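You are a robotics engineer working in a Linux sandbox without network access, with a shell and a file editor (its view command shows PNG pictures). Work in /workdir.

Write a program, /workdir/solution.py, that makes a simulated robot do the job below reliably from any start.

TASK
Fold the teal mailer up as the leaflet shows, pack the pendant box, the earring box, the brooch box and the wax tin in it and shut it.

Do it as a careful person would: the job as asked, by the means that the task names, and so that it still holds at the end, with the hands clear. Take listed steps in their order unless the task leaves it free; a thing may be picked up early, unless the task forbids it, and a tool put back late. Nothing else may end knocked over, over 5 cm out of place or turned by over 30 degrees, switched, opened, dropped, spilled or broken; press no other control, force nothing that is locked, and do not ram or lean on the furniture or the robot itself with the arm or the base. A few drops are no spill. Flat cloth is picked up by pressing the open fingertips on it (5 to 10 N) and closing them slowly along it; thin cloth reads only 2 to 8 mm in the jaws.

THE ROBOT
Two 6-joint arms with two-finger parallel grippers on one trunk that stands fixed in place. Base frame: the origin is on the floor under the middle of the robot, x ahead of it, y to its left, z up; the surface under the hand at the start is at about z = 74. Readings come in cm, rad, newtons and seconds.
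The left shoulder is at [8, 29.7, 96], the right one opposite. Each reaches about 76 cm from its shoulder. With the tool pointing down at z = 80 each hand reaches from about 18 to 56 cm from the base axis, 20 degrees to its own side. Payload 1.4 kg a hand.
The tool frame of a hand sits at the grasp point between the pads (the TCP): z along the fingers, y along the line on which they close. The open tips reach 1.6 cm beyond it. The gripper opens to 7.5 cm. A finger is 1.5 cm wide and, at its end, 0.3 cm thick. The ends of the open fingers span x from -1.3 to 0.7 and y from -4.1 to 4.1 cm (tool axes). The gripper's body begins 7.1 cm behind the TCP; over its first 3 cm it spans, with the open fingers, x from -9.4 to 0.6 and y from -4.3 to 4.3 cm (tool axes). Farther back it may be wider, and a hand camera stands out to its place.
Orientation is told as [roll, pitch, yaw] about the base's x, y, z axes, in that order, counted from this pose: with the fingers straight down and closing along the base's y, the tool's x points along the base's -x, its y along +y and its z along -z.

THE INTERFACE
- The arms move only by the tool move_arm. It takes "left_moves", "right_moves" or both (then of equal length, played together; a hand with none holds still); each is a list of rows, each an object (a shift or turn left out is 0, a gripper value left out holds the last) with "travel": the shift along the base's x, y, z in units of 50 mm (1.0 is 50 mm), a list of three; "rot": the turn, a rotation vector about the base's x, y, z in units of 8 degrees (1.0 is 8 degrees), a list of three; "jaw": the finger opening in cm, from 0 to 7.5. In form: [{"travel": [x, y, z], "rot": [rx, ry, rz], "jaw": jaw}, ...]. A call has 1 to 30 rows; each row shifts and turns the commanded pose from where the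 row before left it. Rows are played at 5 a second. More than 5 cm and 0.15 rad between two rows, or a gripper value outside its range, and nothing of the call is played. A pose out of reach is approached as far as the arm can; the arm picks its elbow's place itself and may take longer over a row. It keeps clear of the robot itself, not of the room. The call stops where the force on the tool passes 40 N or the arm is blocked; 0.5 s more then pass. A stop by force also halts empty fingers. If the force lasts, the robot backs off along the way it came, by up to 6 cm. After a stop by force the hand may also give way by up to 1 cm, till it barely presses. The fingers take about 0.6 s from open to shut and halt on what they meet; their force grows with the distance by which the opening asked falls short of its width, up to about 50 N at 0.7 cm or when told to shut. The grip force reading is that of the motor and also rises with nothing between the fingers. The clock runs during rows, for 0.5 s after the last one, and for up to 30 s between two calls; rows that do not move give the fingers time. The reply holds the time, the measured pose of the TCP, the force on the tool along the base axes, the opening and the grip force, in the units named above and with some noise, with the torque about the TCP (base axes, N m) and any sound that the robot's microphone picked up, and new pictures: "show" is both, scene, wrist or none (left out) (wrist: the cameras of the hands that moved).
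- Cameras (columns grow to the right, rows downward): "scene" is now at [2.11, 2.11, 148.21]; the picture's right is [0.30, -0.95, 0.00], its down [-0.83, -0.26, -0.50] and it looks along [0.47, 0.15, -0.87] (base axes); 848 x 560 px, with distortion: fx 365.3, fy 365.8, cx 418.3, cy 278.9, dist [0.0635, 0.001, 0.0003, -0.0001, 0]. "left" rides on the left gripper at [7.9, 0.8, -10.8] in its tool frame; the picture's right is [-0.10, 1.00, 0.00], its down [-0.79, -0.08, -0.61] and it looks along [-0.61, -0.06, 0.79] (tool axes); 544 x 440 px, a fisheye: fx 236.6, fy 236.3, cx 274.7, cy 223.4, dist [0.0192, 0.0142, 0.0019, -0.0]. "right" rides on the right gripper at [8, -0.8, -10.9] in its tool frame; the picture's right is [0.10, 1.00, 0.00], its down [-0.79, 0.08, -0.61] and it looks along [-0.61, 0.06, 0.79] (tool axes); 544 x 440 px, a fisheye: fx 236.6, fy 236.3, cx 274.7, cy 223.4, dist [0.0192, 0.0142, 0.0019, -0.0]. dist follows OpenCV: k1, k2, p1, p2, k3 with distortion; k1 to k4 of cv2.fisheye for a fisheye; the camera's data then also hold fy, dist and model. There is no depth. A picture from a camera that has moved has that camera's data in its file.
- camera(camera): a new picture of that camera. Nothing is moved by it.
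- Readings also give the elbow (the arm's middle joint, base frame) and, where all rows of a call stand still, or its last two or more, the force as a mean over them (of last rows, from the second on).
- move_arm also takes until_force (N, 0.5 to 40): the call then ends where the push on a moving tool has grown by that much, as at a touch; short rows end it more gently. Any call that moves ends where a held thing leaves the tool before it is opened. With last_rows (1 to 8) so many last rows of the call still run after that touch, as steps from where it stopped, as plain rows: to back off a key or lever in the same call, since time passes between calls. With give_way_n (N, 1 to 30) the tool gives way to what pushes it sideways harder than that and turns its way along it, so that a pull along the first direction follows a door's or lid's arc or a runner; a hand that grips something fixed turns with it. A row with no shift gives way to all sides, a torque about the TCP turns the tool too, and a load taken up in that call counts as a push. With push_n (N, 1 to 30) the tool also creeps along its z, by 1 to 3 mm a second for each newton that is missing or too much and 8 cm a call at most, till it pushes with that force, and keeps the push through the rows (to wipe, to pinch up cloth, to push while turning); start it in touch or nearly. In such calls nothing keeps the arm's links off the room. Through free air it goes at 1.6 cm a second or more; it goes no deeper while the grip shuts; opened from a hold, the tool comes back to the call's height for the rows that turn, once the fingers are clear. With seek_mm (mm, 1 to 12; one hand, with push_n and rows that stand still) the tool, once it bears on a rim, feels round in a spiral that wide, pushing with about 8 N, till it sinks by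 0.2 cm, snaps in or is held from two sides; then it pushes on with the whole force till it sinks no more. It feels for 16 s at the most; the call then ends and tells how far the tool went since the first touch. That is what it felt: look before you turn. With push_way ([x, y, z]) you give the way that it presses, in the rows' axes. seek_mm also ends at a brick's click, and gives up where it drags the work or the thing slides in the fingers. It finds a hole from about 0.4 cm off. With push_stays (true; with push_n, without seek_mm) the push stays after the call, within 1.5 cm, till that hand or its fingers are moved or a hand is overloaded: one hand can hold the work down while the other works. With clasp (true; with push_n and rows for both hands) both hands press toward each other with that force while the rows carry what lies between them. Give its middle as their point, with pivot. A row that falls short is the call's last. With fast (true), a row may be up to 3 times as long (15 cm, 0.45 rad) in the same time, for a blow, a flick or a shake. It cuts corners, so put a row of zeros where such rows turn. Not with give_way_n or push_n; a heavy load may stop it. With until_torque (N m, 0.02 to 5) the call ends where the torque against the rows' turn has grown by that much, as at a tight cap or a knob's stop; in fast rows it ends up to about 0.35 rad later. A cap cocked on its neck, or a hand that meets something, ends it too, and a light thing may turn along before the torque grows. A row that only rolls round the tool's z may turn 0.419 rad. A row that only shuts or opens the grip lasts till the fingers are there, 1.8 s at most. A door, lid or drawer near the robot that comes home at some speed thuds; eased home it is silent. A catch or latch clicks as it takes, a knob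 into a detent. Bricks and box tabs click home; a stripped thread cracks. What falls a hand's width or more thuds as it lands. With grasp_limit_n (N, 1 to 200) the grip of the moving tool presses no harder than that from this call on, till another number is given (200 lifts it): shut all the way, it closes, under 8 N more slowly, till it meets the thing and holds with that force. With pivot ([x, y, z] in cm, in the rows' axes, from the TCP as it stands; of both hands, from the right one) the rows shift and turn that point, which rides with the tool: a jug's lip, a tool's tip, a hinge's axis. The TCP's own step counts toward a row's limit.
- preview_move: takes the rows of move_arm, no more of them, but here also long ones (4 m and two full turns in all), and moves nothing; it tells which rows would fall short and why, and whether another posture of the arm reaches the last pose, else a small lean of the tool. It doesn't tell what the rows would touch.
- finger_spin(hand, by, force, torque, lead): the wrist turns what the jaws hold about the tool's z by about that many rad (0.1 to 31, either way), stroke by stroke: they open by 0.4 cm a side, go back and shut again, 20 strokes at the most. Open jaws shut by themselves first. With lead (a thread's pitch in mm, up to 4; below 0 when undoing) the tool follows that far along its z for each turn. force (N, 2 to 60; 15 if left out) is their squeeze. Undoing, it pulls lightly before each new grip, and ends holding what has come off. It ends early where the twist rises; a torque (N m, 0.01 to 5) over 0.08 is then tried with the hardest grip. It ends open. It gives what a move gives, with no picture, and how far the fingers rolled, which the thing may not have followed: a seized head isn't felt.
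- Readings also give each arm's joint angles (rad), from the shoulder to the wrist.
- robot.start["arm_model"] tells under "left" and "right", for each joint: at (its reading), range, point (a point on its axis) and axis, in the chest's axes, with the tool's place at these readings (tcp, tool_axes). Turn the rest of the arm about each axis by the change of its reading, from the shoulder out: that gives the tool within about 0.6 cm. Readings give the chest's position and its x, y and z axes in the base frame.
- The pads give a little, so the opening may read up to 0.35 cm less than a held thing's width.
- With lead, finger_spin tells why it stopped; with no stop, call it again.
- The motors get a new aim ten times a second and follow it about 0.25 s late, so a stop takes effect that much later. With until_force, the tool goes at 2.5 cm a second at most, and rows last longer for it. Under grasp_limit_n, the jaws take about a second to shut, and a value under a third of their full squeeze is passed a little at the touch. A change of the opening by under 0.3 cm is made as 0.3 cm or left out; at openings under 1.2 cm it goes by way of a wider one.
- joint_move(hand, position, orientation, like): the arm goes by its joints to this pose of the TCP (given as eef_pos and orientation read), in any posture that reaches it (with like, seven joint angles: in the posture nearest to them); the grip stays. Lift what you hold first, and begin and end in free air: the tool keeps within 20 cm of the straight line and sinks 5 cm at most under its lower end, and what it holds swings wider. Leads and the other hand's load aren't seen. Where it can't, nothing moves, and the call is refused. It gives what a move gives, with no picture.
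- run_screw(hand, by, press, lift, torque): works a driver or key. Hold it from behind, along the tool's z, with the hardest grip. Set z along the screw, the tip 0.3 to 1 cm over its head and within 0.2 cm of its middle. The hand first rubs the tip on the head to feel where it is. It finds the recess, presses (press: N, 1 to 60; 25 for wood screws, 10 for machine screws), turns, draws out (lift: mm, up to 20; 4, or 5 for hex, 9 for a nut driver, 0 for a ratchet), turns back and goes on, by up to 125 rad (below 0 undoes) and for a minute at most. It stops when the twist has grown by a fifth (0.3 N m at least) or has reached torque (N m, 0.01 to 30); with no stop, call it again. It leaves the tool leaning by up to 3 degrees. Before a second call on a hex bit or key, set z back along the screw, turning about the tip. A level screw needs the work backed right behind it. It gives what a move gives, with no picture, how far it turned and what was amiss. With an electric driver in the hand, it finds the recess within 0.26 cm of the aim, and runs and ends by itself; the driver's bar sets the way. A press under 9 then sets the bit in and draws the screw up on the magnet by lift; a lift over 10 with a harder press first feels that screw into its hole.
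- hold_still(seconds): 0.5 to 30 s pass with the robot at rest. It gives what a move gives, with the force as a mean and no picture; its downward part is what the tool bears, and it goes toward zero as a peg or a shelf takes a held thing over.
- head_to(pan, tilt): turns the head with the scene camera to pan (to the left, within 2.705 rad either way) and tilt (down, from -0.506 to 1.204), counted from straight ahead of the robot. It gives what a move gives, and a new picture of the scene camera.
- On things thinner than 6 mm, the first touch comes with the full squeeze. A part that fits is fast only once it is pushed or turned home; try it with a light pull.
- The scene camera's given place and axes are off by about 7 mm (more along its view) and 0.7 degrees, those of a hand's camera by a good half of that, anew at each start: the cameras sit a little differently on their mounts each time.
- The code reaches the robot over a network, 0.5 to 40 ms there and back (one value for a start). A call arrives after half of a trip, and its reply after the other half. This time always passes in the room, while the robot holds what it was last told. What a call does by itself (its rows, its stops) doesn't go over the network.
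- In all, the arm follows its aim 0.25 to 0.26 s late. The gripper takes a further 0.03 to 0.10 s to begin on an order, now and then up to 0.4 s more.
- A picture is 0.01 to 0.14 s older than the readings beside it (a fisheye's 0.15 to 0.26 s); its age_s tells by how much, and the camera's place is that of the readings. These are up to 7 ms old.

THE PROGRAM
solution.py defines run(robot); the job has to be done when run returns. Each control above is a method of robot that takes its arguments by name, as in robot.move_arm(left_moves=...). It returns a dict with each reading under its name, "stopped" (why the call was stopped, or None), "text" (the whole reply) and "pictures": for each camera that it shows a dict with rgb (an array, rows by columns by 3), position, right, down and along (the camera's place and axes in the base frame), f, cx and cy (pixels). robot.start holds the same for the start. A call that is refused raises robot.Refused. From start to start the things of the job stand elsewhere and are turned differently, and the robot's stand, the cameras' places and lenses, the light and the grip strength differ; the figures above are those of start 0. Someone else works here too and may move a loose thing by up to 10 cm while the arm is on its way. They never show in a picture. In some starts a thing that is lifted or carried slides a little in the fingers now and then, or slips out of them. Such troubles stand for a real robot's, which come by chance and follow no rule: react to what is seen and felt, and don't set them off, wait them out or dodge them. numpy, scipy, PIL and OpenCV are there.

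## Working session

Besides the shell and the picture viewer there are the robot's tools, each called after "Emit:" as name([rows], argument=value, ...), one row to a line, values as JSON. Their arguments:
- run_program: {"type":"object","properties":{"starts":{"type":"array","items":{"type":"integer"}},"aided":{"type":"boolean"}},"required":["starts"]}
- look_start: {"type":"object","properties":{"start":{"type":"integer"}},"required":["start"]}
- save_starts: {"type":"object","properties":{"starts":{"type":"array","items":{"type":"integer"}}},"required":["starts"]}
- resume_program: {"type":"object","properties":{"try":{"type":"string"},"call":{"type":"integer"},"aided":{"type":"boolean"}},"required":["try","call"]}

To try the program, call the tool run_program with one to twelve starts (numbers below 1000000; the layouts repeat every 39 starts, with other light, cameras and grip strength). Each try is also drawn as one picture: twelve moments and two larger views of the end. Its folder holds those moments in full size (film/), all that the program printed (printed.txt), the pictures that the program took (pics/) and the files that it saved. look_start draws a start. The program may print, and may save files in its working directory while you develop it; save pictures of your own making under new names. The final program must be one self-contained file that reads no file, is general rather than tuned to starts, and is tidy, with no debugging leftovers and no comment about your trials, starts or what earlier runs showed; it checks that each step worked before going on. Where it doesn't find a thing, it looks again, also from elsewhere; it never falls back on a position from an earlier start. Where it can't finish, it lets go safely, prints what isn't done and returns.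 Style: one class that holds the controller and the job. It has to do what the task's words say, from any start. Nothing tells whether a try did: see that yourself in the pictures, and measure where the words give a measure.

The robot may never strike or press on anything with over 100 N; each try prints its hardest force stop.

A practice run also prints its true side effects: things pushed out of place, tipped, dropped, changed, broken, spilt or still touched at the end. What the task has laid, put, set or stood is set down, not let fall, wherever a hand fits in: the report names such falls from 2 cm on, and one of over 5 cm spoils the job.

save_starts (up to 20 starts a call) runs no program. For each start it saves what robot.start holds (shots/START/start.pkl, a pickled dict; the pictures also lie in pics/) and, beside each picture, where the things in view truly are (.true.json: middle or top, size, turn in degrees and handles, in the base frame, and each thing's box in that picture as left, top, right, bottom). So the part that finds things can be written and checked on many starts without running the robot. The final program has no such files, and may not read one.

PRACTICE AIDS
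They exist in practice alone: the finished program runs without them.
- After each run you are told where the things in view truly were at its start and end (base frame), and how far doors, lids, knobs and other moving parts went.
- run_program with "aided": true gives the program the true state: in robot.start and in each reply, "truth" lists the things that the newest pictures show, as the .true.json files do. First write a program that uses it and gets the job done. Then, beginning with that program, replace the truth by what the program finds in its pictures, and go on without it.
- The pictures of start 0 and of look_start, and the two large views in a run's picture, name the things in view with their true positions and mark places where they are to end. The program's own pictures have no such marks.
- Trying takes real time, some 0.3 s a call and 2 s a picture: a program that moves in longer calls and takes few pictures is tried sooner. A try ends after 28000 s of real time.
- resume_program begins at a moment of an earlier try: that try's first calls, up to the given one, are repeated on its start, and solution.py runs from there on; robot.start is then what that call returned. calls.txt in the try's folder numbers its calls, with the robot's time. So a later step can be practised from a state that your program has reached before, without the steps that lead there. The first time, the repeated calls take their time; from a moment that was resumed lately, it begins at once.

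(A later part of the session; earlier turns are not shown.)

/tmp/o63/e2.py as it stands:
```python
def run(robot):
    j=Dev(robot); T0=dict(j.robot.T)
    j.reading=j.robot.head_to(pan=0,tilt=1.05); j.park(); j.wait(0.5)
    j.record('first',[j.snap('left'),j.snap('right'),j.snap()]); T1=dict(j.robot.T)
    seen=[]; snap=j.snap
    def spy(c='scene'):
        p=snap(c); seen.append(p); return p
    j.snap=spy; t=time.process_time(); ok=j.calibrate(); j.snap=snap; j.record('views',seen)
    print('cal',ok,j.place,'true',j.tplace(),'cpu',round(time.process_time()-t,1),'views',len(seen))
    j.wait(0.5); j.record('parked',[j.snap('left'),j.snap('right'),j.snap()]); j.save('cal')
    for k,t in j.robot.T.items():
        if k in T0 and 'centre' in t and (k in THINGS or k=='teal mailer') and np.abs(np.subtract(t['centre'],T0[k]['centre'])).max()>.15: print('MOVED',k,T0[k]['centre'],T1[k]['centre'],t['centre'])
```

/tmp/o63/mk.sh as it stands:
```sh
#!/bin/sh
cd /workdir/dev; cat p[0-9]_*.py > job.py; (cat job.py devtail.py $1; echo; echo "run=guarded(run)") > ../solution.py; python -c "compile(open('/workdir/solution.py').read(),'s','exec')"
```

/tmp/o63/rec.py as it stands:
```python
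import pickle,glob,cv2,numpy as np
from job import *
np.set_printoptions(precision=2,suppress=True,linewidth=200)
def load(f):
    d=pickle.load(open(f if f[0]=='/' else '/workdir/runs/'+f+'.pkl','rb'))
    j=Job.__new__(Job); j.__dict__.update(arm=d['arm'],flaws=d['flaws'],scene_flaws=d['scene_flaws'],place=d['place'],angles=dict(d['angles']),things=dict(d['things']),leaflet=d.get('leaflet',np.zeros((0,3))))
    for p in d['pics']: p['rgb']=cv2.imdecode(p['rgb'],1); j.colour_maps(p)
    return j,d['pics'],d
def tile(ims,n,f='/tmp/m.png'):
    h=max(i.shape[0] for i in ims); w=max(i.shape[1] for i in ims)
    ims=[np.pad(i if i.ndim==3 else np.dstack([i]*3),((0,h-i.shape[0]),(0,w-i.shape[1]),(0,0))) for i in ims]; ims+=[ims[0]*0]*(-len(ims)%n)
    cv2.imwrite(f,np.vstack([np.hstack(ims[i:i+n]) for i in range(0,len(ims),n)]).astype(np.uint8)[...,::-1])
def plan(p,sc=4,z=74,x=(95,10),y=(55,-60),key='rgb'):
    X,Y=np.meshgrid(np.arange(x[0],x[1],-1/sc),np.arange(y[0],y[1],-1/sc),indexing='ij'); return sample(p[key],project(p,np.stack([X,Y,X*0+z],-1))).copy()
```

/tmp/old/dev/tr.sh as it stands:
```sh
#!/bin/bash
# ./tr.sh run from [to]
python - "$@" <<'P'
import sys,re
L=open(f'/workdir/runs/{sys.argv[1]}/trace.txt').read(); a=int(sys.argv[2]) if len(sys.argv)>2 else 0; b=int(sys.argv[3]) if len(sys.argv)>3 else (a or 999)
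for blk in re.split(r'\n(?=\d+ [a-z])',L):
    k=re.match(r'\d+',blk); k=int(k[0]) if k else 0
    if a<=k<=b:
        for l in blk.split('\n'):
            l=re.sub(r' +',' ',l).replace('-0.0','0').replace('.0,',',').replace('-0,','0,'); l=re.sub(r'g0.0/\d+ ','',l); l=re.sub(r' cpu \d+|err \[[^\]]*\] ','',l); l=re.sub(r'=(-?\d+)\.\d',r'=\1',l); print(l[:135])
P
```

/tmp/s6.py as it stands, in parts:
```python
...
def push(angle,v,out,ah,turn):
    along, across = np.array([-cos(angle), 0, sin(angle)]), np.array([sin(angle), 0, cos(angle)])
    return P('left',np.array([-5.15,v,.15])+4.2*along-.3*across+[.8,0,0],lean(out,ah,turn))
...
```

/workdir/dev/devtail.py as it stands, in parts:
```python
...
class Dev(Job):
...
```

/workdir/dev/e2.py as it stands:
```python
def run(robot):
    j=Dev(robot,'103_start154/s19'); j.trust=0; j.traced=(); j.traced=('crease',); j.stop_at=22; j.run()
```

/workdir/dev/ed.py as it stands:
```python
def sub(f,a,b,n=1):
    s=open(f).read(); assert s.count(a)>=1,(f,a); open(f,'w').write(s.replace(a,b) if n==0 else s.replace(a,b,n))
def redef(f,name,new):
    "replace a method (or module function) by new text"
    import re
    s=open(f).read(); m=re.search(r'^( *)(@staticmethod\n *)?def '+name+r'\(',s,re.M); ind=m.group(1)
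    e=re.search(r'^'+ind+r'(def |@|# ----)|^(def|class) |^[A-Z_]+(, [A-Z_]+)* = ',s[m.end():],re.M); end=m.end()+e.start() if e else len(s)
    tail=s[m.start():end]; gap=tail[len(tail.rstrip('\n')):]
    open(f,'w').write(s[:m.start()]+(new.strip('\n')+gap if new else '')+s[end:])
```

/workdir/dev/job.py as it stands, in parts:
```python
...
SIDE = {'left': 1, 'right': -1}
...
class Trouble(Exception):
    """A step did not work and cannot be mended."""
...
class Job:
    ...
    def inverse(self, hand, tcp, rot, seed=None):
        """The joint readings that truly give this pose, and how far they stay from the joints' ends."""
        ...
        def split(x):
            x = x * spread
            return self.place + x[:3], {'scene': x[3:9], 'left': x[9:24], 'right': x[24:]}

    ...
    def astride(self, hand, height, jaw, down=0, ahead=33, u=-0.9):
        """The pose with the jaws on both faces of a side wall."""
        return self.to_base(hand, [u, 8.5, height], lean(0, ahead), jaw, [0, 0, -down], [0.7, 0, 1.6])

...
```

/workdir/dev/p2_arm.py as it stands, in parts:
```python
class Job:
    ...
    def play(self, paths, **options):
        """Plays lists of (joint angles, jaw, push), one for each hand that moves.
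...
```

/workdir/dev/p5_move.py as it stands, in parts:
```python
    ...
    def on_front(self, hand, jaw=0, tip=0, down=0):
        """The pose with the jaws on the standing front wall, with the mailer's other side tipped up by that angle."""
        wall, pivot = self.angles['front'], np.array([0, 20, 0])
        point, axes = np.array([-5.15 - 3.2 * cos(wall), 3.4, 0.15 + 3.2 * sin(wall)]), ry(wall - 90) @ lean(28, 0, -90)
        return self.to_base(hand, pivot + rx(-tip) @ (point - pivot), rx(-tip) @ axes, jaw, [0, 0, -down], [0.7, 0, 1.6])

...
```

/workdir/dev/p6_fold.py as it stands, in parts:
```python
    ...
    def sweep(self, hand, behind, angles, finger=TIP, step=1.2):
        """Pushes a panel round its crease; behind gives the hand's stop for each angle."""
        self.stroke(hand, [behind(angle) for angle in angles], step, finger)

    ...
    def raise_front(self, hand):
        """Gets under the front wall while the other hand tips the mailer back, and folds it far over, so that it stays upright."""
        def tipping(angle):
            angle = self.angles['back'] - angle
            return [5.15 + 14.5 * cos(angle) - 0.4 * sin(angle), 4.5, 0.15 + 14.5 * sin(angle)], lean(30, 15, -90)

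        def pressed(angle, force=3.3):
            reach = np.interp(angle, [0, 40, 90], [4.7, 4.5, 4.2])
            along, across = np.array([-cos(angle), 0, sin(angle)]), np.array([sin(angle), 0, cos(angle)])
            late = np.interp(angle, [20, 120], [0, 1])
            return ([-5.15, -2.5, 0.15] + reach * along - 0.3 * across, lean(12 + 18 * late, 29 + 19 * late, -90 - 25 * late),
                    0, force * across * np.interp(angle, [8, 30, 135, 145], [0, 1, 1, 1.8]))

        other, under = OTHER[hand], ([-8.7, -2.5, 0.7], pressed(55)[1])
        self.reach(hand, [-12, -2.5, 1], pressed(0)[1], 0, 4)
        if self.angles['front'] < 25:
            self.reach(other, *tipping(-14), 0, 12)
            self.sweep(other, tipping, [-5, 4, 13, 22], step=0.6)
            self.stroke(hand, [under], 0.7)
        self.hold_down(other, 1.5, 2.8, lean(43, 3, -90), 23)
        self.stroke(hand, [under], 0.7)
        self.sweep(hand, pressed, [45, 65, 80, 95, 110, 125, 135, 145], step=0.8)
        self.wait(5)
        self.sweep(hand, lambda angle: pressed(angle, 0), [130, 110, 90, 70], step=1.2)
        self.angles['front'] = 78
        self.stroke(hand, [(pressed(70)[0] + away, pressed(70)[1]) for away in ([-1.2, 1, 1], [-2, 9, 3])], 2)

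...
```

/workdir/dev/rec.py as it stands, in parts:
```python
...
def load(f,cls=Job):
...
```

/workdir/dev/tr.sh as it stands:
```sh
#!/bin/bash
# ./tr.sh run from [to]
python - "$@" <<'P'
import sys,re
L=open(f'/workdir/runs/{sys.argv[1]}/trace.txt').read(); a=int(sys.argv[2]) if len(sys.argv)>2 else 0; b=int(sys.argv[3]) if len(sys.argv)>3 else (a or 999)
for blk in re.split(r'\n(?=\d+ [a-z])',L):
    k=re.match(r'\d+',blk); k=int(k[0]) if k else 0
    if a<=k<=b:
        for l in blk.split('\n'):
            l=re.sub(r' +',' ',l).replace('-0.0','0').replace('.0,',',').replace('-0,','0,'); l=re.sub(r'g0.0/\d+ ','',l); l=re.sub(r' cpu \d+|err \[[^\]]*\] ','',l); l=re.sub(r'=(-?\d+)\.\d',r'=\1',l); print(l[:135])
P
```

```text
truly, at the start (base frame, cm): teal mailer middle [40.5, 7.9, 74.1], turned -104.0 degrees; pendant box middle [36.1, 34.3, 74.9], turned -174.0 degrees; teal mailer inside top [40.9, 7.8, 74.3], turned -104.0 degrees; earring box middle [50.2, -14.7, 74.9], turned -137.0 degrees; brooch box middle [63.6, -20.0, 74.9], turned -76.0 degrees; wax tin middle [59.7, 30.4, 74.8], turned 120.0 degrees; teal mailer right front ear middle [30.5, -0.6, 74.1], turned to -0.0 degrees (shut 90.0, open 0.0); teal mailer left front ear middle [35.8, 20.2, 74.1], turned to -0.0 degrees (shut 90.0, open 0.0); teal mailer right inner wall middle [36.2, -9.0, 74.1], turned to -0.0 degrees (shut 90.0, open 0.0); teal mailer right wall top middle [37.0, -6.1, 74.1], turned to -0.0 degrees (shut 90.0, open 0.0); teal mailer right outer wall middle [37.7, -3.2, 74.1], turned to -0.0 degrees (shut 90.0, open 0.0); teal mailer left wall top middle [44.1, 21.9, 74.1], turned to -0.0 degrees (shut 90.0, open 0.0); teal mailer left outer wall middle [43.4, 19.0, 74.1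], turned to -0.0 degrees (shut 90.0, open 0.0); teal mailer left inner wall middle [44.8, 24.7, 74.1], turned to -0.0 degrees (shut 90.0, open 0.0); teal mailer front wall middle [33.0, 9.8, 74.1], turned to 0.0 degrees (shut 90.0, open 0.0); teal mailer right back ear middle [45.3, -4.4, 74.1], turned to 0.0 degrees (shut 90.0, open 0.0)
truly, at the end (base frame, cm): teal mailer left wall top middle [40.6, 9.4, 79.4], turned to 93.9 degrees (shut 90.0, open 0.0); teal mailer right wall top middle [41.2, -7.6, 79.4], turned to 92.4 degrees (shut 90.0, open 0.0); teal mailer left outer wall middle [40.6, 9.7, 76.8], turned to 89.5 degrees (shut 90.0, open 0.0); teal mailer right outer wall middle [41.2, -8.0, 76.8], turned to 89.5 degrees (shut 90.0, open 0.0); teal mailer left inner wall middle [40.6, 9.0, 76.8], turned to 85.3 degrees (shut 90.0, open 0.0); teal mailer left lid wing middle [40.7, 8.6, 77.3], turned to 88.8 degrees (shut 90.0, open 0.0); teal mailer right inner wall middle [41.2, -7.3, 76.9], turned to 86.8 degrees (shut 90.0, open 0.0); teal mailer right lid wing middle [41.2, -6.8, 77.3], turned to 88.8 degrees (shut 90.0, open 0.0); teal mailer front wall middle [35.7, 0.7, 76.8], turned to 89.1 degrees (shut 90.0, open 0.0); teal mailer lid middle [40.9, 0.9, 79.2], turned to 91.3 degrees (shut 90.0, open 0.0); teal mailer back wall middle [46.0, 1.1, 76.8], turned to 91.4 degrees (shut 90.0, open 0.0)
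truly, parts that move: teal mailer right front ear turns from 90 (shut) to 0 (open) degrees: -0 at the start, -14.5 to 137.6 on the way, 89.4 at the end; teal mailer left front ear turns from 90 (shut) to 0 (open) degrees: -0 at the start, -14.5 to 140.4 on the way, 89.4 at the end; teal mailer right inner wall turns from 90 (shut) to 0 (open) degrees: -0 at the start, -0 to 110.3 on the way, 86.8 at the end; teal mailer right wall top turns from 90 (shut) to 0 (open) degrees: -0 at the start, -0 to 97 on the way, 92.4 at the end; teal mailer right outer wall turns from 90 (shut) to 0 (open) degrees: -0 at the start, -0 to 90.5 on the way, 89.5 at the end; teal mailer left wall top turns from 90 (shut) to 0 (open) degrees: -0 at the start, -0 to 109.4 on the way, 93.9 at the end; teal mailer left outer wall turns from 90 (shut) to 0 (open) degrees: -0 at the start, -0 to 90.5 on the way, 89.5 at the end; teal mailer left inner wall turns from 90 (shut) to 0 (open) degrees: -0 at the start, -3.8 to 109.2 on the way, 85.3 at the end
While trying to pack the pendant box: a move was cut short (stopped in row 10 (left hand): the held thing left the tool; the commanded pose is now the measured one).
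While trying to pack the pendant box: a move was cut short (stopped in row 15 (left hand): the held thing left the tool; the commanded pose is now the measured one).
While trying to pack the wax tin: a move was cut short (stopped in row 5 (left hand): the held thing left the tool; the commanded pose is now the measured one).
The mailer is folded, packed and shut.

start 145: the program ran to its end; ended at 1650 s after 907 calls; force stops 1, the hardest at 40 N; side effects: none; picture: runs/108_start145/film.png
truly, at the start (base frame, cm): teal mailer middle [26.0, 4.6, 74.1], turned -92.0 degrees; pendant box middle [51.9, 24.5, 74.9], turned -114.0 degrees; teal mailer inside top [26.4, 4.6, 74.3], turned -92.0 degrees; earring box middle [36.0, -12.8, 74.9], turned 173.0 degrees; brooch box middle [51.6, -12.8, 74.9], turned 180.0 degrees; wax tin middle [42.4, 34.8, 74.8], turned -137.0 degrees; teal mailer right back ear middle [33.4, -6.3, 74.1], turned to 0.0 degrees (shut 90.0, open 0.0); teal mailer left inner wall middle [26.6, 22.0, 74.1], turned to -0.0 degrees (shut 90.0, open 0.0); teal mailer right wall top middle [25.6, -9.8, 74.1], turned to -0.0 degrees (shut 90.0, open 0.0); teal mailer right outer wall middle [25.7, -6.9, 74.1], turned to -0.0 degrees (shut 90.0, open 0.0); teal mailer right inner wall middle [25.5, -12.7, 74.1], turned to -0.0 degrees (shut 90.0, open 0.0); teal mailer left wall top middle [26.5, 19.1, 74.1], turned to -0.0 degrees (shut 90.0, open 0.0); teal mailer right lid wing middle [41.3, -5.4, 74.1], turned to 0.0 degrees (shut 90.0, open 0.0); teal mailer left back ear middle [34.0, 15.1, 74.1], turned to 0.0 degrees (shut 90.0, open 0.0); teal mailer left outer wall middle [26.4, 16.1, 74.1], turned to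 -0.0 degrees (shut 90.0, open 0.0); teal mailer back wall middle [33.9, 4.4, 74.1], turned to -0.0 degrees (shut 90.0, open 0.0)
truly, at the end (base frame, cm): teal mailer middle [43.2, -0.1, 74.1], turned -89.0 degrees; pendant box middle [51.4, 30.5, 74.9], turned -91.0 degrees; teal mailer inside top [43.6, -0.1, 74.3], turned -89.0 degrees; earring box middle [49.0, -31.1, 74.9], turned -91.0 degrees; brooch box middle [39.2, -31.0, 74.9], turned -91.0 degrees; wax tin middle [42.4, 34.8, 74.8], turned -137.0 degrees; teal mailer right inner wall middle [43.4, -13.5, 79.7], turned to 6.6 degrees (shut 90.0, open 0.0); teal mailer right wall top middle [43.4, -13.7, 76.8], turned to 61.6 degrees (shut 90.0, open 0.0); teal mailer left lid wing middle [47.5, 9.5, 84.5], turned to 15.6 degrees (shut 90.0, open 0.0); teal mailer left wall top middle [43.0, 8.4, 79.4], turned to 93.1 degrees (shut 90.0, open 0.0); teal mailer right lid wing middle [48.4, -9.6, 84.5], turned to 0.0 degrees (shut 90.0, open 0.0); teal mailer right front ear middle [40.4, -8.8, 76.7], turned to 85.5 degrees (shut 90.0, open 0.0); teal mailer right outer wall middle [43.4, -11.3, 75.3], turned to 25.9 degrees (shut 90.0, open 0.0); teal mailer left outer wall middle [43.0, 8.7, 76.8], turned to 89.5 degrees (shut 90.0, open 0.0); teal mailer left inner wall middle [43.0, 8.0, 76.8], turned to 86.1 degrees (shut 90.0, open 0.0); teal mailer right back ear middle [46.3, -8.7, 76.7], turned to 86.8 degrees (shut 90.0, open 0.0)
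truly, parts that move: teal mailer right back ear turns from 90 (shut) to 0 (open) degrees: 0 at the start, -8.3 to 147.8 on the way, 86.8 at the end; teal mailer left inner wall turns from 90 (shut) to 0 (open) degrees: -0 at the start, -2.8 to 110.1 on the way, 86.1 at the end; teal mailer right wall top turns from 90 (shut) to 0 (open) degrees: -0 at the start, -0.1 to 105.4 on the way, 61.6 at the end; teal mailer right outer wall turns from 90 (shut) to 0 (open) degrees: -0 at the start, -0 to 90.4 on the way, 25.9 at the end; teal mailer right inner wall turns from 90 (shut) to 0 (open) degrees: -0 at the start, -48.9 to 111 on the way, 6.6 at the end; teal mailer left wall top turns from 90 (shut) to 0 (open) degrees: -0 at the start, -0.2 to 105.5 on the way, 93.1 at the end; teal mailer right lid wing turns from 90 (shut) to 0 (open) degrees: 0 at the start, 0 to 0 on the way, 0 at the end; teal mailer left back ear turns from 90 (shut) to 0 (open) degrees: 0 at the start, -1.2 to 137.7 on the way, 89.4 at the end
While trying to raise the front wall: a move was cut short (stopped in row 15 (right hand): the force on the tool passed its limit at 40 N (the readings are from after the stop); the commanded pose is now the measured one).
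While trying to roll the right wall in: a move was cut short (out of reach).
While trying to roll the right wall in: a move was cut short (out of reach).
While trying to roll the right wall in: a move was cut short (out of reach).
While trying to roll the right wall in: a move was cut short (out of reach).
While trying to roll the right wall in: a move was cut short (out of reach).
Not done: roll the right wall in, and all that follows it (5 tries have failed).

start 150: the program ran to its end; ended at 1266 s after 768 calls; force stops 0; side effects: none; picture: runs/108_start150/film.png
truly, at the start (base frame, cm): teal mailer middle [42.1, 2.7, 74.1], turned -84.0 degrees; pendant box middle [45.8, 27.1, 74.9], turned -30.0 degrees; teal mailer inside top [42.5, 2.7, 74.3], turned -84.0 degrees; earring box middle [59.0, -16.9, 74.9], turned -66.0 degrees; brooch box middle [55.1, -24.2, 74.9], turned 57.0 degrees; wax tin middle [47.3, 19.7, 74.8], turned -55.0 degrees; teal mailer right front ear middle [35.5, -8.7, 74.1], turned to -0.0 degrees (shut 90.0, open 0.0); teal mailer right inner wall middle [43.8, -14.6, 74.1], turned to -0.0 degrees (shut 90.0, open 0.0); teal mailer right wall top middle [43.5, -11.7, 74.1], turned to -0.0 degrees (shut 90.0, open 0.0); teal mailer right outer wall middle [43.2, -8.8, 74.1], turned to -0.0 degrees (shut 90.0, open 0.0); teal mailer right back ear middle [50.8, -7.2, 74.1], turned to 0.0 degrees (shut 90.0, open 0.0); teal mailer front wall middle [34.4, 1.9, 74.1], turned to 0.0 degrees (shut 90.0, open 0.0); teal mailer back wall middle [49.9, 3.4, 74.1], turned to -0.0 degrees (shut 90.0, open 0.0); teal mailer right lid wing middle [58.5, -5.4, 74.1], turned to 0.0 degrees (shut 90.0, open 0.0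); teal mailer left front ear middle [33.5, 12.6, 74.1], turned to -0.0 degrees (shut 90.0, open 0.0); teal mailer lid middle [57.5, 4.2, 74.1], turned to -0.0 degrees (shut 90.0, open 0.0)
truly, at the end (base frame, cm): teal mailer left wall top middle [41.6, 10.1, 79.4], turned to 92.1 degrees (shut 90.0, open 0.0); teal mailer left outer wall middle [41.7, 10.4, 76.8], turned to 89.5 degrees (shut 90.0, open 0.0); teal mailer left inner wall middle [41.6, 9.7, 76.9], turned to 87.1 degrees (shut 90.0, open 0.0); teal mailer left lid wing middle [41.7, 9.3, 77.3], turned to 88.8 degrees (shut 90.0, open 0.0); teal mailer right wall top middle [41.6, -7.0, 79.4], turned to 93.7 degrees (shut 90.0, open 0.0); teal mailer right outer wall middle [41.6, -7.3, 76.8], turned to 89.5 degrees (shut 90.0, open 0.0); teal mailer right inner wall middle [41.6, -6.6, 76.8], turned to 85.5 degrees (shut 90.0, open 0.0); teal mailer right lid wing middle [41.7, -6.2, 77.3], turned to 88.8 degrees (shut 90.0, open 0.0); teal mailer front wall middle [36.4, 1.5, 76.8], turned to 89.1 degrees (shut 90.0, open 0.0); teal mailer tuck flap middle [36.7, 1.5, 76.7], turned to 88.2 degrees (shut 90.0, open 0.0); teal mailer lid middle [41.7, 1.5, 79.2], turned to 91.3 degrees (shut 90.0, open 0.0); teal mailer back wall middle [46.7, 1.5, 76.8], turned to 91.4 degrees (shut 90.0, open 0.0)
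truly, parts that move: teal mailer right front ear turns from 90 (shut) to 0 (open) degrees: -0 at the start, -13.8 to 139.9 on the way, 89.4 at the end; teal mailer right inner wall turns from 90 (shut) to 0 (open) degrees: -0 at the start, -0.3 to 109 on the way, 85.5 at the end; teal mailer right wall top turns from 90 (shut) to 0 (open) degrees: -0 at the start, -0 to 104.5 on the way, 93.7 at the end; teal mailer right outer wall turns from 90 (shut) to 0 (open) degrees: -0 at the start, -0 to 90.5 on the way, 89.5 at the end; teal mailer right back ear turns from 90 (shut) to 0 (open) degrees: 0 at the start, -7.9 to 140.3 on the way, 89.4 at the end; teal mailer front wall turns from 90 (shut) to 0 (open) degrees: 0 at the start, 0 to 141.3 on the way, 89.1 at the end; teal mailer back wall turns from 90 (shut) to 0 (open) degrees: -0 at the start, -0.1 to 91.5 on the way, 91.4 at the end; teal mailer right lid wing turns from 90 (shut) to 0 (open) degrees: 0 at the start, 0 to 144.2 on the way, 88.8 at the end
While trying to lay the things ready: the jaws missed the earring box.
The mailer is folded, packed and shut.
```

```bash
cd /workdir/dev; for r in 134 149 145; do ./tr.sh 108_start$r $(grep -m1 'raise the front' ../runs/108_start$r/log.txt | cut -d' ' -f1) | cut -c1-200; done; grep -h 'out of reach, appr' ../runs/108_start1{22,45}/log.txt | cut -c1-220;  ./tr.sh 108_start145 $(grep -m1 'roll the right' ../runs/108_start145/log.txt | cut -d' ' -f1) | cut -c1-200
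```

```text
16 raise the front wall
 208 travel l -11.9,-2.7,1.0 e0.1,-0.2,0.0 F-1,0,2 back=76
 210 travel r 5.3,4.6,14.8 e0,0.1,0.1 F0,0,1 lid=3 Rwing=15
 212 raise_ r 13.8,4.6,11.7 e0,0.1,0.1 F-3,-1,0 back=70 41.0 -0.6 -5.0
 214 raise_ l -8.7,-2.6,0.9 e0,-0.1,0.2 F0,-1,1 
 216 travel r 1.5,2.6,1.6 e-0.1,0.2,0.1 F0,0,2 back=68
 218 bear r 1.7,2.5,0.6 e0.1,0,-0.1 F1,1,7 front=7
 220 bear r 1.4,2.9,-0.2 e-0.2,0.5,-0.9 F-1,0,20 front=19
 222 raise_ l -9,-2.5,0.6 e-0.3,0,-0.1 F-1,1,1 o 1.4,2.9,-0.2 F0,0,19 
 [223] sweep stopped in row 15 (right hand): the force on the tool passed its limit at 40 N (the readings are from after the stop); the
 224 raise_ l -2.2,-2.5,2.8 e0,0,0.0 F-2,0,1 front=119 42.4 -0.6 -4.0
 TROUBLE a move was cut short (stopped in row 15 (right hand): the force on the tool passed its limit at 40 N (the read raise_front:110
 [230] t496 P[43.5 0.4 -3. ] | front=65? back=70? lid=2? | BAD pend [-0.6 0.6 0.2], earr [1.3 0.3 0.4], broo [1.4 0. 0.9], wax [-0.6 0.
12 raise the front wall
 195 travel l -12.1,-2.4,1.1 e-0.1,0.1,0.1 F0,2,2 back=76
 197 travel r 4.8,4.5,14.7 e0,0,0.0 F0,0,0 lid=3 Lwing=17
 199 raise_ r 13.5,4.6,11.9 e0.1,0.1,0.1 F-3,-1,-0 back=70 42.8 -0.4 -4.0
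 201 raise_ l -8.8,-2.4,0.9 e-0.1,0.1,0.2 F0,0,2 
 203 travel r 1.6,2.6,1.6 e0,0.2,0.1 F0,-1,1 
 205 bear r 1.7,2.6,0.6 e0.1,0.1,-0.1 F-1,-2,13 front=9 back=68
 207 bear r 1.4,2.8,0.2 e-0.1,0.4,-0.5 F1,0,17 front=14
 209 raise_ l -9.3,-2.3,0.5 e-0.6,0.2,-0.2 F-1,1,0 o 1.4,2.8,0.2 F1,1,17 
 [210] sweep stopped in row 15 (right hand): the force on the tool passed its limit at 40 N (the readings are from after the stop); the
 211 raise_ l -2.2,-2.4,3.0 e0,0,0 F0,-1,0 front=88 45.6 -0.5 -1.0
 TROUBLE a move was cut short (stopped in row 15 (right hand): the force on the tool passed its limit at 40 N (the read raise_front:110
 [217] t415 P[45.6 0.5 0.2] | front=65? back=71? lid=1? Rwing=3? | BAD earr [1.1 0.1 1. ], broo [ 1.1 -0.1 -0. ] | fit 0.027
14 raise the front wall
 195 travel l -12.1,-2.6,0.8 e-0.1,-0.1,-0.2 F0,3,1 back=76
 197 travel r 4.9,4.4,14.8 e0,-0.1,0.1 F3,1,0 lid=3 Lwing=16
 199 raise_ r 13.6,4.6,11.9 e0.1,0.1,0.1 F-4,-1,0 back=70 43.1 -0.8 4.0
 201 raise_ l -8.8,-2.6,0.5 e-0.1,-0.1,-0.2 F0,0,0 
 203 travel r 1.7,2.5,1.8 e0.2,0.1,0.2 F0,-1,1 
 205 bear r 1.6,2.7,0.6 e0,0.2,-0.1 F0,-1,9 front=7
 207 bear r 1.1,2.9,-0.1 e-0.4,0.5,-0.8 F2,1,18 front=18
 209 raise_ l -8.9,-2.6,0.4 e-0.2,-0.1,-0.3 F-1,-1,2 o 1.1,2.9,-0.1 F1,2,18 
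 [210] sweep stopped in row 15 (right hand): the force on the tool passed its limit at 40 N (the readings are from after the stop); the
 211 raise_ l -2.2,-2.5,2.9 e0,-0.1,0 F-1,-2,0 front=97 45.4 -0.7 5.0
 TROUBLE a move was cut short (stopped in row 15 (right hand): the force on the tool passed its limit at 40 N (the read raise_front:110
 [217] t466 P[44.4 -0.5 5.4] | front=66? back=70? lid=1? Rwing=3? | fit 0.025
  [395] let_go left hand out of reach, approached as far as the arm can: row 1 (row 1: the arm can't take that pose from this posture; short by 0.0 cm and 0.052 rad) [0.0, 0.3, -0.3] [1.9, -0.3, 0.5]
  [459] let_go left hand out of reach, approached as far as the arm can: row 1 (row 1: the arm can't take that pose from this posture; short by 0.0 cm and 0.07 rad) [0.7, -0.4, -1.0] [-0.6, -0.3, -0.7]
  [657] let_go left hand out of reach, approached as far as the arm can: row 1 (row 1: the arm can't take that pose from this posture; short by 0.0 cm and 0.087 rad) [-0.1, 1.0, 1.3] [0.8, -0.3, 0.0]
  [352] let_go right hand out of reach, approached as far as the arm can: row 1 (row 1: the arm can't take that pose from this posture; short by 0.0 cm and 0.052 rad [0.5, -0.6, -0.5] [0.3, -0.1, -0.5]
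  [463] let_go left hand out of reach, approached as far as the arm can: row 1 (row 1: the arm can't take that pose from this posture; short by 0.0 cm and 0.07 rad) [0.5, 0.4, 0.4] [-1.6, -0.5, -0.6]
  [485] let_go left hand out of reach, approached as far as the arm can: row 1 (row 1: the arm can't take that pose from this posture; short by 0.0 cm and 0.07 rad) [0.3, -0.5, -0.1] [-0.9, 1.4, -0.9]
  [519] let_go left hand out of reach, approached as far as the arm can: row 1 (row 1: the arm can't take that pose from this posture; short by 0.0 cm and 0.052 rad) [0.4, -0.4, -0.1] [1.2, 0.6, 0.2]
  [583] let_go left hand out of reach, approached as far as the arm can: row 1 (row 1: the arm can't take that pose from this posture; short by 0.0 cm and 0.07 rad) [0.4, -0.6, 0.7] [-1.0, 0.0, -0.2]
  [651] let_go left hand out of reach, approached as far as the arm can: row 1 (row 1: the arm can't take that pose from this posture; short by 0.0 cm and 0.07 rad) [-1.1, 0.0, 0.2] [-0.3, 0.1, 1.0]
  [728] let_go left hand out of reach, approached as far as the arm can: row 1 (row 1: the arm can't take that pose from this posture; short by 0.0 cm and 0.07 rad) [-0.9, -0.1, 1.1] [0.6, 0.7, 0.0]
  [796] let_go left hand out of reach, approached as far as the arm can: row 1 (row 1: the arm can't take that pose from this posture; short by 0.0 cm and 0.07 rad) [0.0, -0.6, 0.1] [0.0, 0.5, 0.2]
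  [864] let_go left hand out of reach, approached as far as the arm can: row 1 (row 1: the arm can't take that pose from this posture; short by 0.0 cm and 0.087 rad) [0.7, 0.1, 0.4] [-0.7, -0.5, 0.2]
29 roll the right wall in
 560 travel l -1.4,8.3,3.5 e-0.1,-0.2,0.1 g3.5/0 F0,1,2 
 562 hold_s l -1.6,8.4,3.3 e-0.2,-0.1,-0.2 g0.9/31 F1,-2,6 
 564 travel r -0.7,14.5,5.0 e-0.2,0.3,-0.1 g7.5/0 F-1,-2,3 o -1.6,8.4,3.3 F1,-2,6 Router=31
 566 roll_s r -0.7,11.4,4.8 e-0.2,0.1,0 g7.5/0 F0,-1,-1 o -1.6,8.4,3.3 F1,-1,6 
 568 roll_s r -0.6,7.8,7.7 e-0.1,0.2,-0.1 g7.5/0 F-1,-2,2 o -1.6,8.4,3.3 F2,-2,7 RfrontE=89 RbackE=88 Router=84
 570 roll_s r -0.6,8.1,7.0 e-0.1,0.1,0.0 g5.5/0 F-1,-2,0 o -1.6,8.4,3.3 F0,0,6 Router=87
 572 roll_s r -0.5,7.2,6.2 e-0.1,0,0.1 g5.2/0 F0,0,-1 o -1.6,8.5,3.3 F1,-2,5 Rtop=65
 574 roll_s r -0.7,7.3,1.1 e-0.2,0.2,0.0 g3.8/1 F1,0,2 o -1.6,8.4,3.3 F0,-1,6 Router=90 Rtop=99 Rinner=46
 576 roll_s r -0.5,8.6,1.0 e0,0.1,-0.1 g0.9/22 F-2,-2,-1 o -1.6,8.5,3.3 F-1,0,8 Rtop=71 Rinner=108
 578 seat_t r -0.5,8.7,1.1 e-0.1,0.2,-0.1 g1.4/0 F0,-1,-1 o -1.6,8.5,3.3 F-1,0,6 
 580 seat_t r -0.7,8.8,4.2 e-0.2,0.3,-0.3 g1.4/0 F0,1,-1 o -1.6,8.5,3.3 F0,0,6 
 582 seat_t r -0.6,8.6,4.4 e-0.1,0.1,-0.1 g0.9/16 F0,0,1 o -1.6,8.5,3.3 F0,-1,6 
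 [583] let_go left hand out of reach, approached as far as the arm can: row 1 (row 1: the arm can't take that pose from this posture; s
 584 let_go l -1.5,8.4,3.4 e0,0,0.0 g3.0/0 F0,-1,1 
 TROUBLE a move was cut short (out of reach) roll_side:1234 > seat_tab:1247 > let_go:536
 586 let_go r -0.6,8.8,4.4 e-0.1,0.3,-0.1 g7.5/0 F0,0,-2 
 [591] t1089 P[40.7 0.3 2.7] | Router=52 Rinner=63 | BAD Rtop 78/56, Linner 93/85, Rinner 39/63 | fit 0.024
```

```bash
cd /workdir/dev; grep -h -B3 "can't take that pose" ../runs/10[38]_start*/trace.txt | grep -v '^--' | cut -c1-130 | awk '/can.t take/{print prev; print $0} {prev=$0}' | head -40; cat > /tmp/q.py <<'E'
from rec import *
d=pickle.load(open('/workdir/runs/108_start145/s28.pkl','rb')); j=Job.__new__(Job); j.__dict__.update(d)
print(j.place, j.arm['left']['range'].T)
for h in SIDE:
  for pose in (j.astride(h,3.1,0,6,45,-1.7), j.on_front(h)):
    q,s=j.inverse(h,*pose[:2]); print(h,q,s)
E
PYTHONPATH=.:$PYTHONPATH python /tmp/q.py; grep -n -A8 'def on_front' p5_move.py
```

```text
 327 lift_s r -1.0,18.3,9.1 e-0.3,0.3,-0.4 g0.0/38 F-1,1,-1 o -5.5,2.5,3.4 F-0,1,6 RfrontE=79.1 Router=47.3 Rtop=1.4 Rinner=1.4
  [329] let_go left hand out of reach, approached as far as the arm can: row 1 (row 1: the arm can't take that pose from this post
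 393 lift_s r -0.8,17.9,9.3 e-0.1,-0.1,-0.2 g0.0/45 F0,0,-2 o -5.7,3.1,3.4 F0,0,10 Router=48.2 Rtop=1.4 Rinner=1.4
  [395] let_go left hand out of reach, approached as far as the arm can: row 1 (row 1: the arm can't take that pose from this post
 458 seat_t r -0.4,8.4,4.3 e0.1,-0.1,-0.2 g0.9/13 F0,-0,-0 o -1.4,8.7,3.2 F-1,1,6 
  [459] let_go left hand out of reach, approached as far as the arm can: row 1 (row 1: the arm can't take that pose from this post
 655 fold_w r 2.1,14.2,9.5 e0.3,-0.1,-0.3 g0.0/45 F-1,0,-0 o -1.5,8.6,3.3 F0,-1,6 
  [657] let_go left hand out of reach, approached as far as the arm can: row 1 (row 1: the arm can't take that pose from this post
 390 lift_s r -0.6,17.7,9.6 e0.1,-0.3,0.1 g0.0/45 F1,-0,-0 o -5.6,3.2,3.7 F0,1,14 Router=48.5 Rtop=1.4 Rinner=1.4
  [392] let_go left hand out of reach, approached as far as the arm can: row 1 (row 1: the arm can't take that pose from this post
 466 lift_s l -0.6,18.1,9.3 e0.1,0.1,-0.2 g0.0/39 F0,0,-1 o -5.6,3.2,3.9 F1,-0,11 Louter=47.9 Ltop=2.3 Linner=1.4
  [468] let_go right hand out of reach, approached as far as the arm can: row 1 (row 1: the arm can't take that pose from this pos
 350 lift_s l -0.6,17.9,9.3 e0.1,-0.1,-0.2 g0.0/39 F-1,-1,-1 o -6.1,3.2,3.5 F-1,-2,9 LfrontE=81.2 Louter=48.1 Ltop=1.4 Linner=1.4
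  [352] let_go right hand out of reach, approached as far as the arm can: row 1 (row 1: the arm can't take that pose from this pos
 461 fold_e r 1.9,14.5,3.7 e-0.1,0.1,-0.0 g0.0/41 F1,0,0 o -1.6,8.5,3.1 F-1,-0,7 
  [463] let_go left hand out of reach, approached as far as the arm can: row 1 (row 1: the arm can't take that pose from this post
 483 fold_e r -1.9,14.6,3.6 e0.0,0.3,-0.1 g0.0/41 F1,1,-0 o -1.6,8.5,3.2 F0,0,6 
  [485] let_go left hand out of reach, approached as far as the arm can: row 1 (row 1: the arm can't take that pose from this post
 517 lift_s r -0.7,18.2,9.5 e0.0,0.2,-0.0 g0.0/41 F1,-0,-2 o -5.3,3.1,3.3 F-0,1,11 Router=47.1 Rtop=1.4 Rinner=1.4
  [519] let_go left hand out of reach, approached as far as the arm can: row 1 (row 1: the arm can't take that pose from this post
 582 seat_t r -0.6,8.6,4.4 e-0.1,0.1,-0.1 g0.9/16 F0,-0,1 o -1.6,8.5,3.3 F-0,-1,6 
  [583] let_go left hand out of reach, approached as far as the arm can: row 1 (row 1: the arm can't take that pose from this post
 650 seat_t r -0.5,8.6,4.3 e-0.0,0.1,-0.1 g0.9/14 F1,2,1 o -1.2,8.7,3.3 F-0,0,6 Rtop=69.2 Rinner=109.4
  [651] let_go left hand out of reach, approached as far as the arm can: row 1 (row 1: the arm can't take that pose from this post
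 727 seat_t r -0.5,8.7,4.3 e-0.0,0.2,-0.2 g0.9/17 F-0,1,0 o -1.6,8.5,3.2 F-0,-0,9 Rinner=110.7
  [728] let_go left hand out of reach, approached as far as the arm can: row 1 (row 1: the arm can't take that pose from this post
 795 seat_t r -0.7,8.5,4.2 e-0.2,-0.0,-0.3 g0.9/11 F0,0,0 o -1.5,8.7,3.4 F-0,0,9 Rtop=69.0 Rinner=109.5
  [796] let_go left hand out of reach, approached as far as the arm can: row 1 (row 1: the arm can't take that pose from this post
 863 seat_t r -0.7,8.5,4.3 e-0.2,0.0,-0.1 g0.9/16 F-0,1,0 o -1.6,8.6,3.0 F-1,0,8 Rtop=68.8 Rinner=110.5
  [864] let_go left hand out of reach, approached as far as the arm can: row 1 (row 1: the arm can't take that pose from this post
 390 lift_s l -0.8,18.0,9.3 e-0.1,0.0,-0.2 g0.0/43 F-1,-0,-1 o -5.4,3.1,3.6 F1,-1,10 Louter=47.8 Ltop=1.4 Linner=1.4
  [392] let_go right hand out of reach, approached as far as the arm can: row 1 (row 1: the arm can't take that pose from this pos
[40.56  0.4   2.23] [[-2.58 -1.54  0.03 -1.54  0.03 -2.06]
 [ 3.02  2.06  3.05  1.54  3.11  2.06]]
left [ 0.76  0.41  2.34 -0.29  2.1   0.61] 0.7191964816125416
left [ 0.68  0.5   2.    0.23  1.21 -0.82] 1.0531304651764817
right [ 0.72  0.42  2.33 -0.31  2.02  0.53] 0.7223480689725843
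right [ 0.65  0.52  1.96  0.31  1.17 -0.9 ] 1.096188645055037
92:    def on_front(self, hand, jaw=0, tip=0, down=0):
93-        """The pose with the jaws on the standing front wall, with the mailer's other side tipped up by that angle."""
94-        wall, pivot = self.angles['front'], np.array([0, 20, 0])
95-        point, axes = np.array([-5.15 - 3.2 * cos(wall), 3.4, 0.15 + 3.2 * sin(wall)]), ry(wall - 90) @ lean(28, 0, -90)
96-        return self.to_base(hand, pivot + rx(-tip) @ (point - pivot), rx(-tip) @ axes, jaw, [0, 0, -down], [0.7, 0, 1.6])
97-
98-    def hold_front(self, hand):
99-        self.travel(hand, self.on_front(hand, 3), 9)
100-        self.follow(hand, [self.on_front(hand)] * 6, grasp_limit_n=30)
```

```bash
cd /workdir/dev; for d in ../runs/10[38]_start*; do r=$(basename $d); k=$(grep -m1 'raise the front' $d/log.txt | cut -d' ' -f1); echo "$r $(./tr.sh $r $k | grep -A3 'bear r' | tail -4 | head -3 | sed 's/ o .*F[-0-9,]* / /; s/^ *[0-9]* //' | cut -c1-70 | tr '\n' '|')"; done
```

```text
103_start117 bear r 1.4,2.7,0 e-0.2,0.3,-0.7 F0,0,17 front=19|raise_ l -9,-2.4,0.5 e-0.3,0.1,-0.2 F0,0,0 |raise_ l -2.4,-2.2,2.3 e-0.5,0.3,-0.5 F-12,3,10 front=139 LfrontE=-7 R|
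103_start121 bear r 1.3,2.8,0.1 e-0.2,0.3,-0.6 F0,-1,21 front=12 back=68|raise_ l -9.4,-2.4,0.1 e-0.7,0.1,-0.6 F-2,1,-2 |raise_ l -2.3,-2.3,2.4 e-0.4,0.2,-0.4 F-9,1,8 front=137 LfrontE=-4 Rfr|
103_start123 bear r 0.9,2.8,-0.2 e-0.7,0.3,-0.9 F1,0,18 front=18|raise_ l -9.3,-2.5,0.5 e-0.6,0,-0.2 F-2,1,0 |raise_ l -2.3,-2.3,2.7 e-0.4,0.2,-0.1 F-11,2,10 front=140 LfrontE=-10 |
103_start130 bear r 1.7,2.4,0.5 e0.1,0,-0.2 F-2,-3,20 front=16|raise_ l -9.3,-2.2,0.2 e-0.6,0.3,-0.5 F-1,1,-0 |raise_ l -2.3,-2.3,2.4 e-0.4,0.2,-0.4 F-8,0,6 front=136 LfrontE=-2 Rfr|
103_start133 bear r 1.7,2.6,0.3 e0.1,0.1,-0.4 F2,0,19 front=12|raise_ l -9.3,-2.3,0.2 e-0.6,0.2,-0.5 F-2,-1,-3 |raise_ l -2.3,-2.4,2.4 e-0.4,0.1,-0.4 F-13,1,11 front=140 LfrontE=-10 |
103_start154 bear r 1.4,2.4,0.4 e-0.1,0,-0.3 F1,0,18 front=14 back=69|raise_ l -9.5,-2.5,0.3 e-0.8,0,-0.4 F-1,0,-2 |raise_ l -2.1,-2.5,2.7 e-0.3,0,-0.1 F-7,1,8 front=137 LfrontE=-4 Rfron|
108_start118 bear r 1.5,2.8,0.1 e-0.1,0.4,-0.6 F0,0,19 front=20 back=68|raise_ l -9.2,-2.6,0.4 e-0.5,-0.1,-0.3 F-1,1,0 |raise_ l -2.2,-2.4,2.5 e-0.3,0.1,-0.3 F-12,3,11 front=139 LfrontE=-8 R|
108_start122 bear r 1.3,2.6,0.1 e-0.2,0.1,-0.6 F0,0,20 front=17|raise_ l -9.3,-2.4,0.4 e-0.6,0.1,-0.3 F-1,1,1 |raise_ l -2.3,-2.2,2.4 e-0.4,0.3,-0.4 F-10,1,10 front=138 LfrontE=-6 R|
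108_start126 bear r 1.2,2.7,0.2 e-0.3,0.2,-0.4 F1,0,20 front=14 back=69|raise_ l -9.5,-2.3,0.2 e-0.8,0.2,-0.5 F-2,0,-2 |raise_ l -1.9,-2.3,2.9 e0,0.2,0.1 F-4,1,6 front=135|
108_start129 bear r 1.2,2.6,0.2 e-0.4,0.2,-0.5 F1,1,18 front=15 back=68|raise_ l -9,-2.4,0.4 e-0.3,0.1,-0.3 F0,0,0 |raise_ l -2.3,-2.2,2.5 e-0.4,0.3,-0.3 F-11,-1,10 front=139 LfrontE=-7 |
108_start134 bear r 1.4,2.9,-0.2 e-0.2,0.5,-0.9 F-1,0,20 front=19|raise_ l -9,-2.5,0.6 e-0.3,0,-0.1 F-1,1,1 |[223] sweep stopped in row 15 (right hand): the force on the tool pass|
108_start137 bear r 1.6,2.6,0.2 e0,0.2,-0.5 F1,-1,21 front=13|raise_ l -9.4,-2.3,0.3 e-0.7,0.2,-0.4 F-1,-1,-0 |raise_ l -2.4,-2.1,2.3 e-0.5,0.4,-0.5 F-9,2,7 front=136 LfrontE=-3 Rfr|
108_start140 bear r 1.5,2.7,0.2 e0,0.3,-0.5 F0,0,18 front=16|raise_ l -9.3,-2.4,0.2 e-0.6,0.1,-0.5 F-3,1,-1 |raise_ l -1.9,-2.4,2.9 e0,0.1,0.0 F-5,1,6 front=136 LfrontE=-2 RfrontE|
108_start143 bear r 1.1,3,-0.1 e-0.5,0.6,-0.8 F1,1,18 front=18|raise_ l -9.1,-2.5,0.4 e-0.4,0,-0.3 F0,0,-0 front=20|raise_ l -2.2,-2.5,2.5 e-0.3,0,-0.3 F-12,1,11 front=139 LfrontE=-8 Rfr|
108_start145 bear r 1.1,2.9,-0.1 e-0.4,0.5,-0.8 F2,1,18 front=18|raise_ l -8.9,-2.6,0.4 e-0.2,-0.1,-0.3 F-1,-1,2 |[210] sweep stopped in row 15 (right hand): the force on the tool pass|
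108_start149 bear r 1.4,2.8,0.2 e-0.1,0.4,-0.5 F1,0,17 front=14|raise_ l -9.3,-2.3,0.5 e-0.6,0.2,-0.2 F-1,1,0 |[210] sweep stopped in row 15 (right hand): the force on the tool pass|
108_start150 bear r 1.3,2.6,0.3 e-0.3,0.1,-0.4 F1,0,18 front=16|raise_ l -9.2,-2.5,0.2 e-0.5,0,-0.5 F-1,-1,-1 |raise_ l -2.1,-2.3,2.4 e-0.2,0.2,-0.4 F-12,-1,10 front=139 LfrontE=-7 |
108_start155 bear r 1.3,2.8,0 e-0.2,0.4,-0.7 F1,1,18 front=18|raise_ l -9.2,-2.4,0.4 e-0.5,0.1,-0.3 F-1,0,0 |raise_ l -2.5,-2.3,2.3 e-0.6,0.2,-0.5 F-11,1,10 front=139 LfrontE=-7 R|
```

```bash
cd /workdir/dev; cat > /tmp/e.py <<'E'
from ed import *
sub('p6_fold.py',"""        self.sweep(hand, pressed, [45, 65, 80, 95, 110, 125, 135, 145], step=0.8)
""","""        self.sweep(hand, pressed, [45, 65], step=0.8)
        self.ease(other, 0.55)      # a floor that is pressed into the table makes the ears catch on the side walls
        self.sweep(hand, pressed, [80, 95, 110, 125, 135, 145], step=0.8)
""")
redef('p2_arm.py','let_go','''    def ease(self, hand, share):
        """Keeps only that share of a hand's push."""
        self.play({hand: [(self.joints[hand], None, share * self.push[hand])] * 2})

    def let_go(self, hand, jaw):
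        """Opens the jaws where they are, at least that far, and eases off."""
        jaw = np.clip(self.reading[f'{hand}_finger_gap'] + 0.8, jaw, 7.5)
        for _ in range(3):
            with suppress(Trouble):                         # a wrist that is bent by its load may be told that it falls short
                return self.play({hand: [(self.joints[hand], jaw, k * self.push[hand]) for k in (1, 0.7, 0.3, 0)]}, grasp_limit_n=200)
        raise Trouble(f'the {hand} hand cannot let go')
''')
E
PYTHONPATH=.:$PYTHONPATH python /tmp/e.py; cat > mkm.py <<'E'
# python mkm.py "extra" run/sNN ... : one resume program for several moments; prints the calls
import sys,pickle,os
M={}
for s in sys.argv[2:]:
    d=pickle.load(open(f'/workdir/runs/{s}.pkl','rb')); M[s]=list(d['reading']['left_joint angles'])+list(d['reading']['right_joint angles'])+[d['reading']['t']/1000]; print(s.split('/')[0],d['n'],'k',d['k'])
open('e2.py','w').write(f'''def run(robot):
    M={M!r}
    x=np.r_[robot.start['left_joint angles'],robot.start['right_joint angles'],robot.start['t']/1000]
    name=min(M,key=lambda k:np.abs(x-M[k])[-1]*100+np.abs(x-M[k]).sum()); print(name)
    j=Dev(robot,name); j.trust=0; j.traced=(); {sys.argv[1]}; j.run()
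''')
os.system('./mk.sh e2.py')
E
python mkm.py "j.traced=('front wall',); j.stop_at=j.k+1" 108_start134/s15 108_start149/s11 108_start145/s13; grep -n -A12 'def let_go' p2_arm.py
```

```text
108_start134 206 k 15
108_start149 193 k 11
108_start145 193 k 13
244:    def let_go(self, hand, jaw):
245-        """Opens the jaws where they are, at least that far, and eases off."""
246-        jaw = np.clip(self.reading[f'{hand}_finger_gap'] + 0.8, jaw, 7.5)
247-        for _ in range(3):
248-            with suppress(Trouble):                         # a wrist that is bent by its load may be told that it falls short
249-                return self.play({hand: [(self.joints[hand], jaw, k * self.push[hand]) for k in (1, 0.7, 0.3, 0)]}, grasp_limit_n=200)
250-        raise Trouble(f'the {hand} hand cannot let go')
251-
252-    def park(self, hand):
253-        """Takes a hand out of the way, to its own side."""
254-        tcp = np.array([28, 34 * SIDE[hand], TABLE + 21])
255-        if self.gripping[hand]:
256-            self.let_go(hand, 3 if self.boxed else 7.5)     # a wall that springs open would wedge itself in narrow jaws
```

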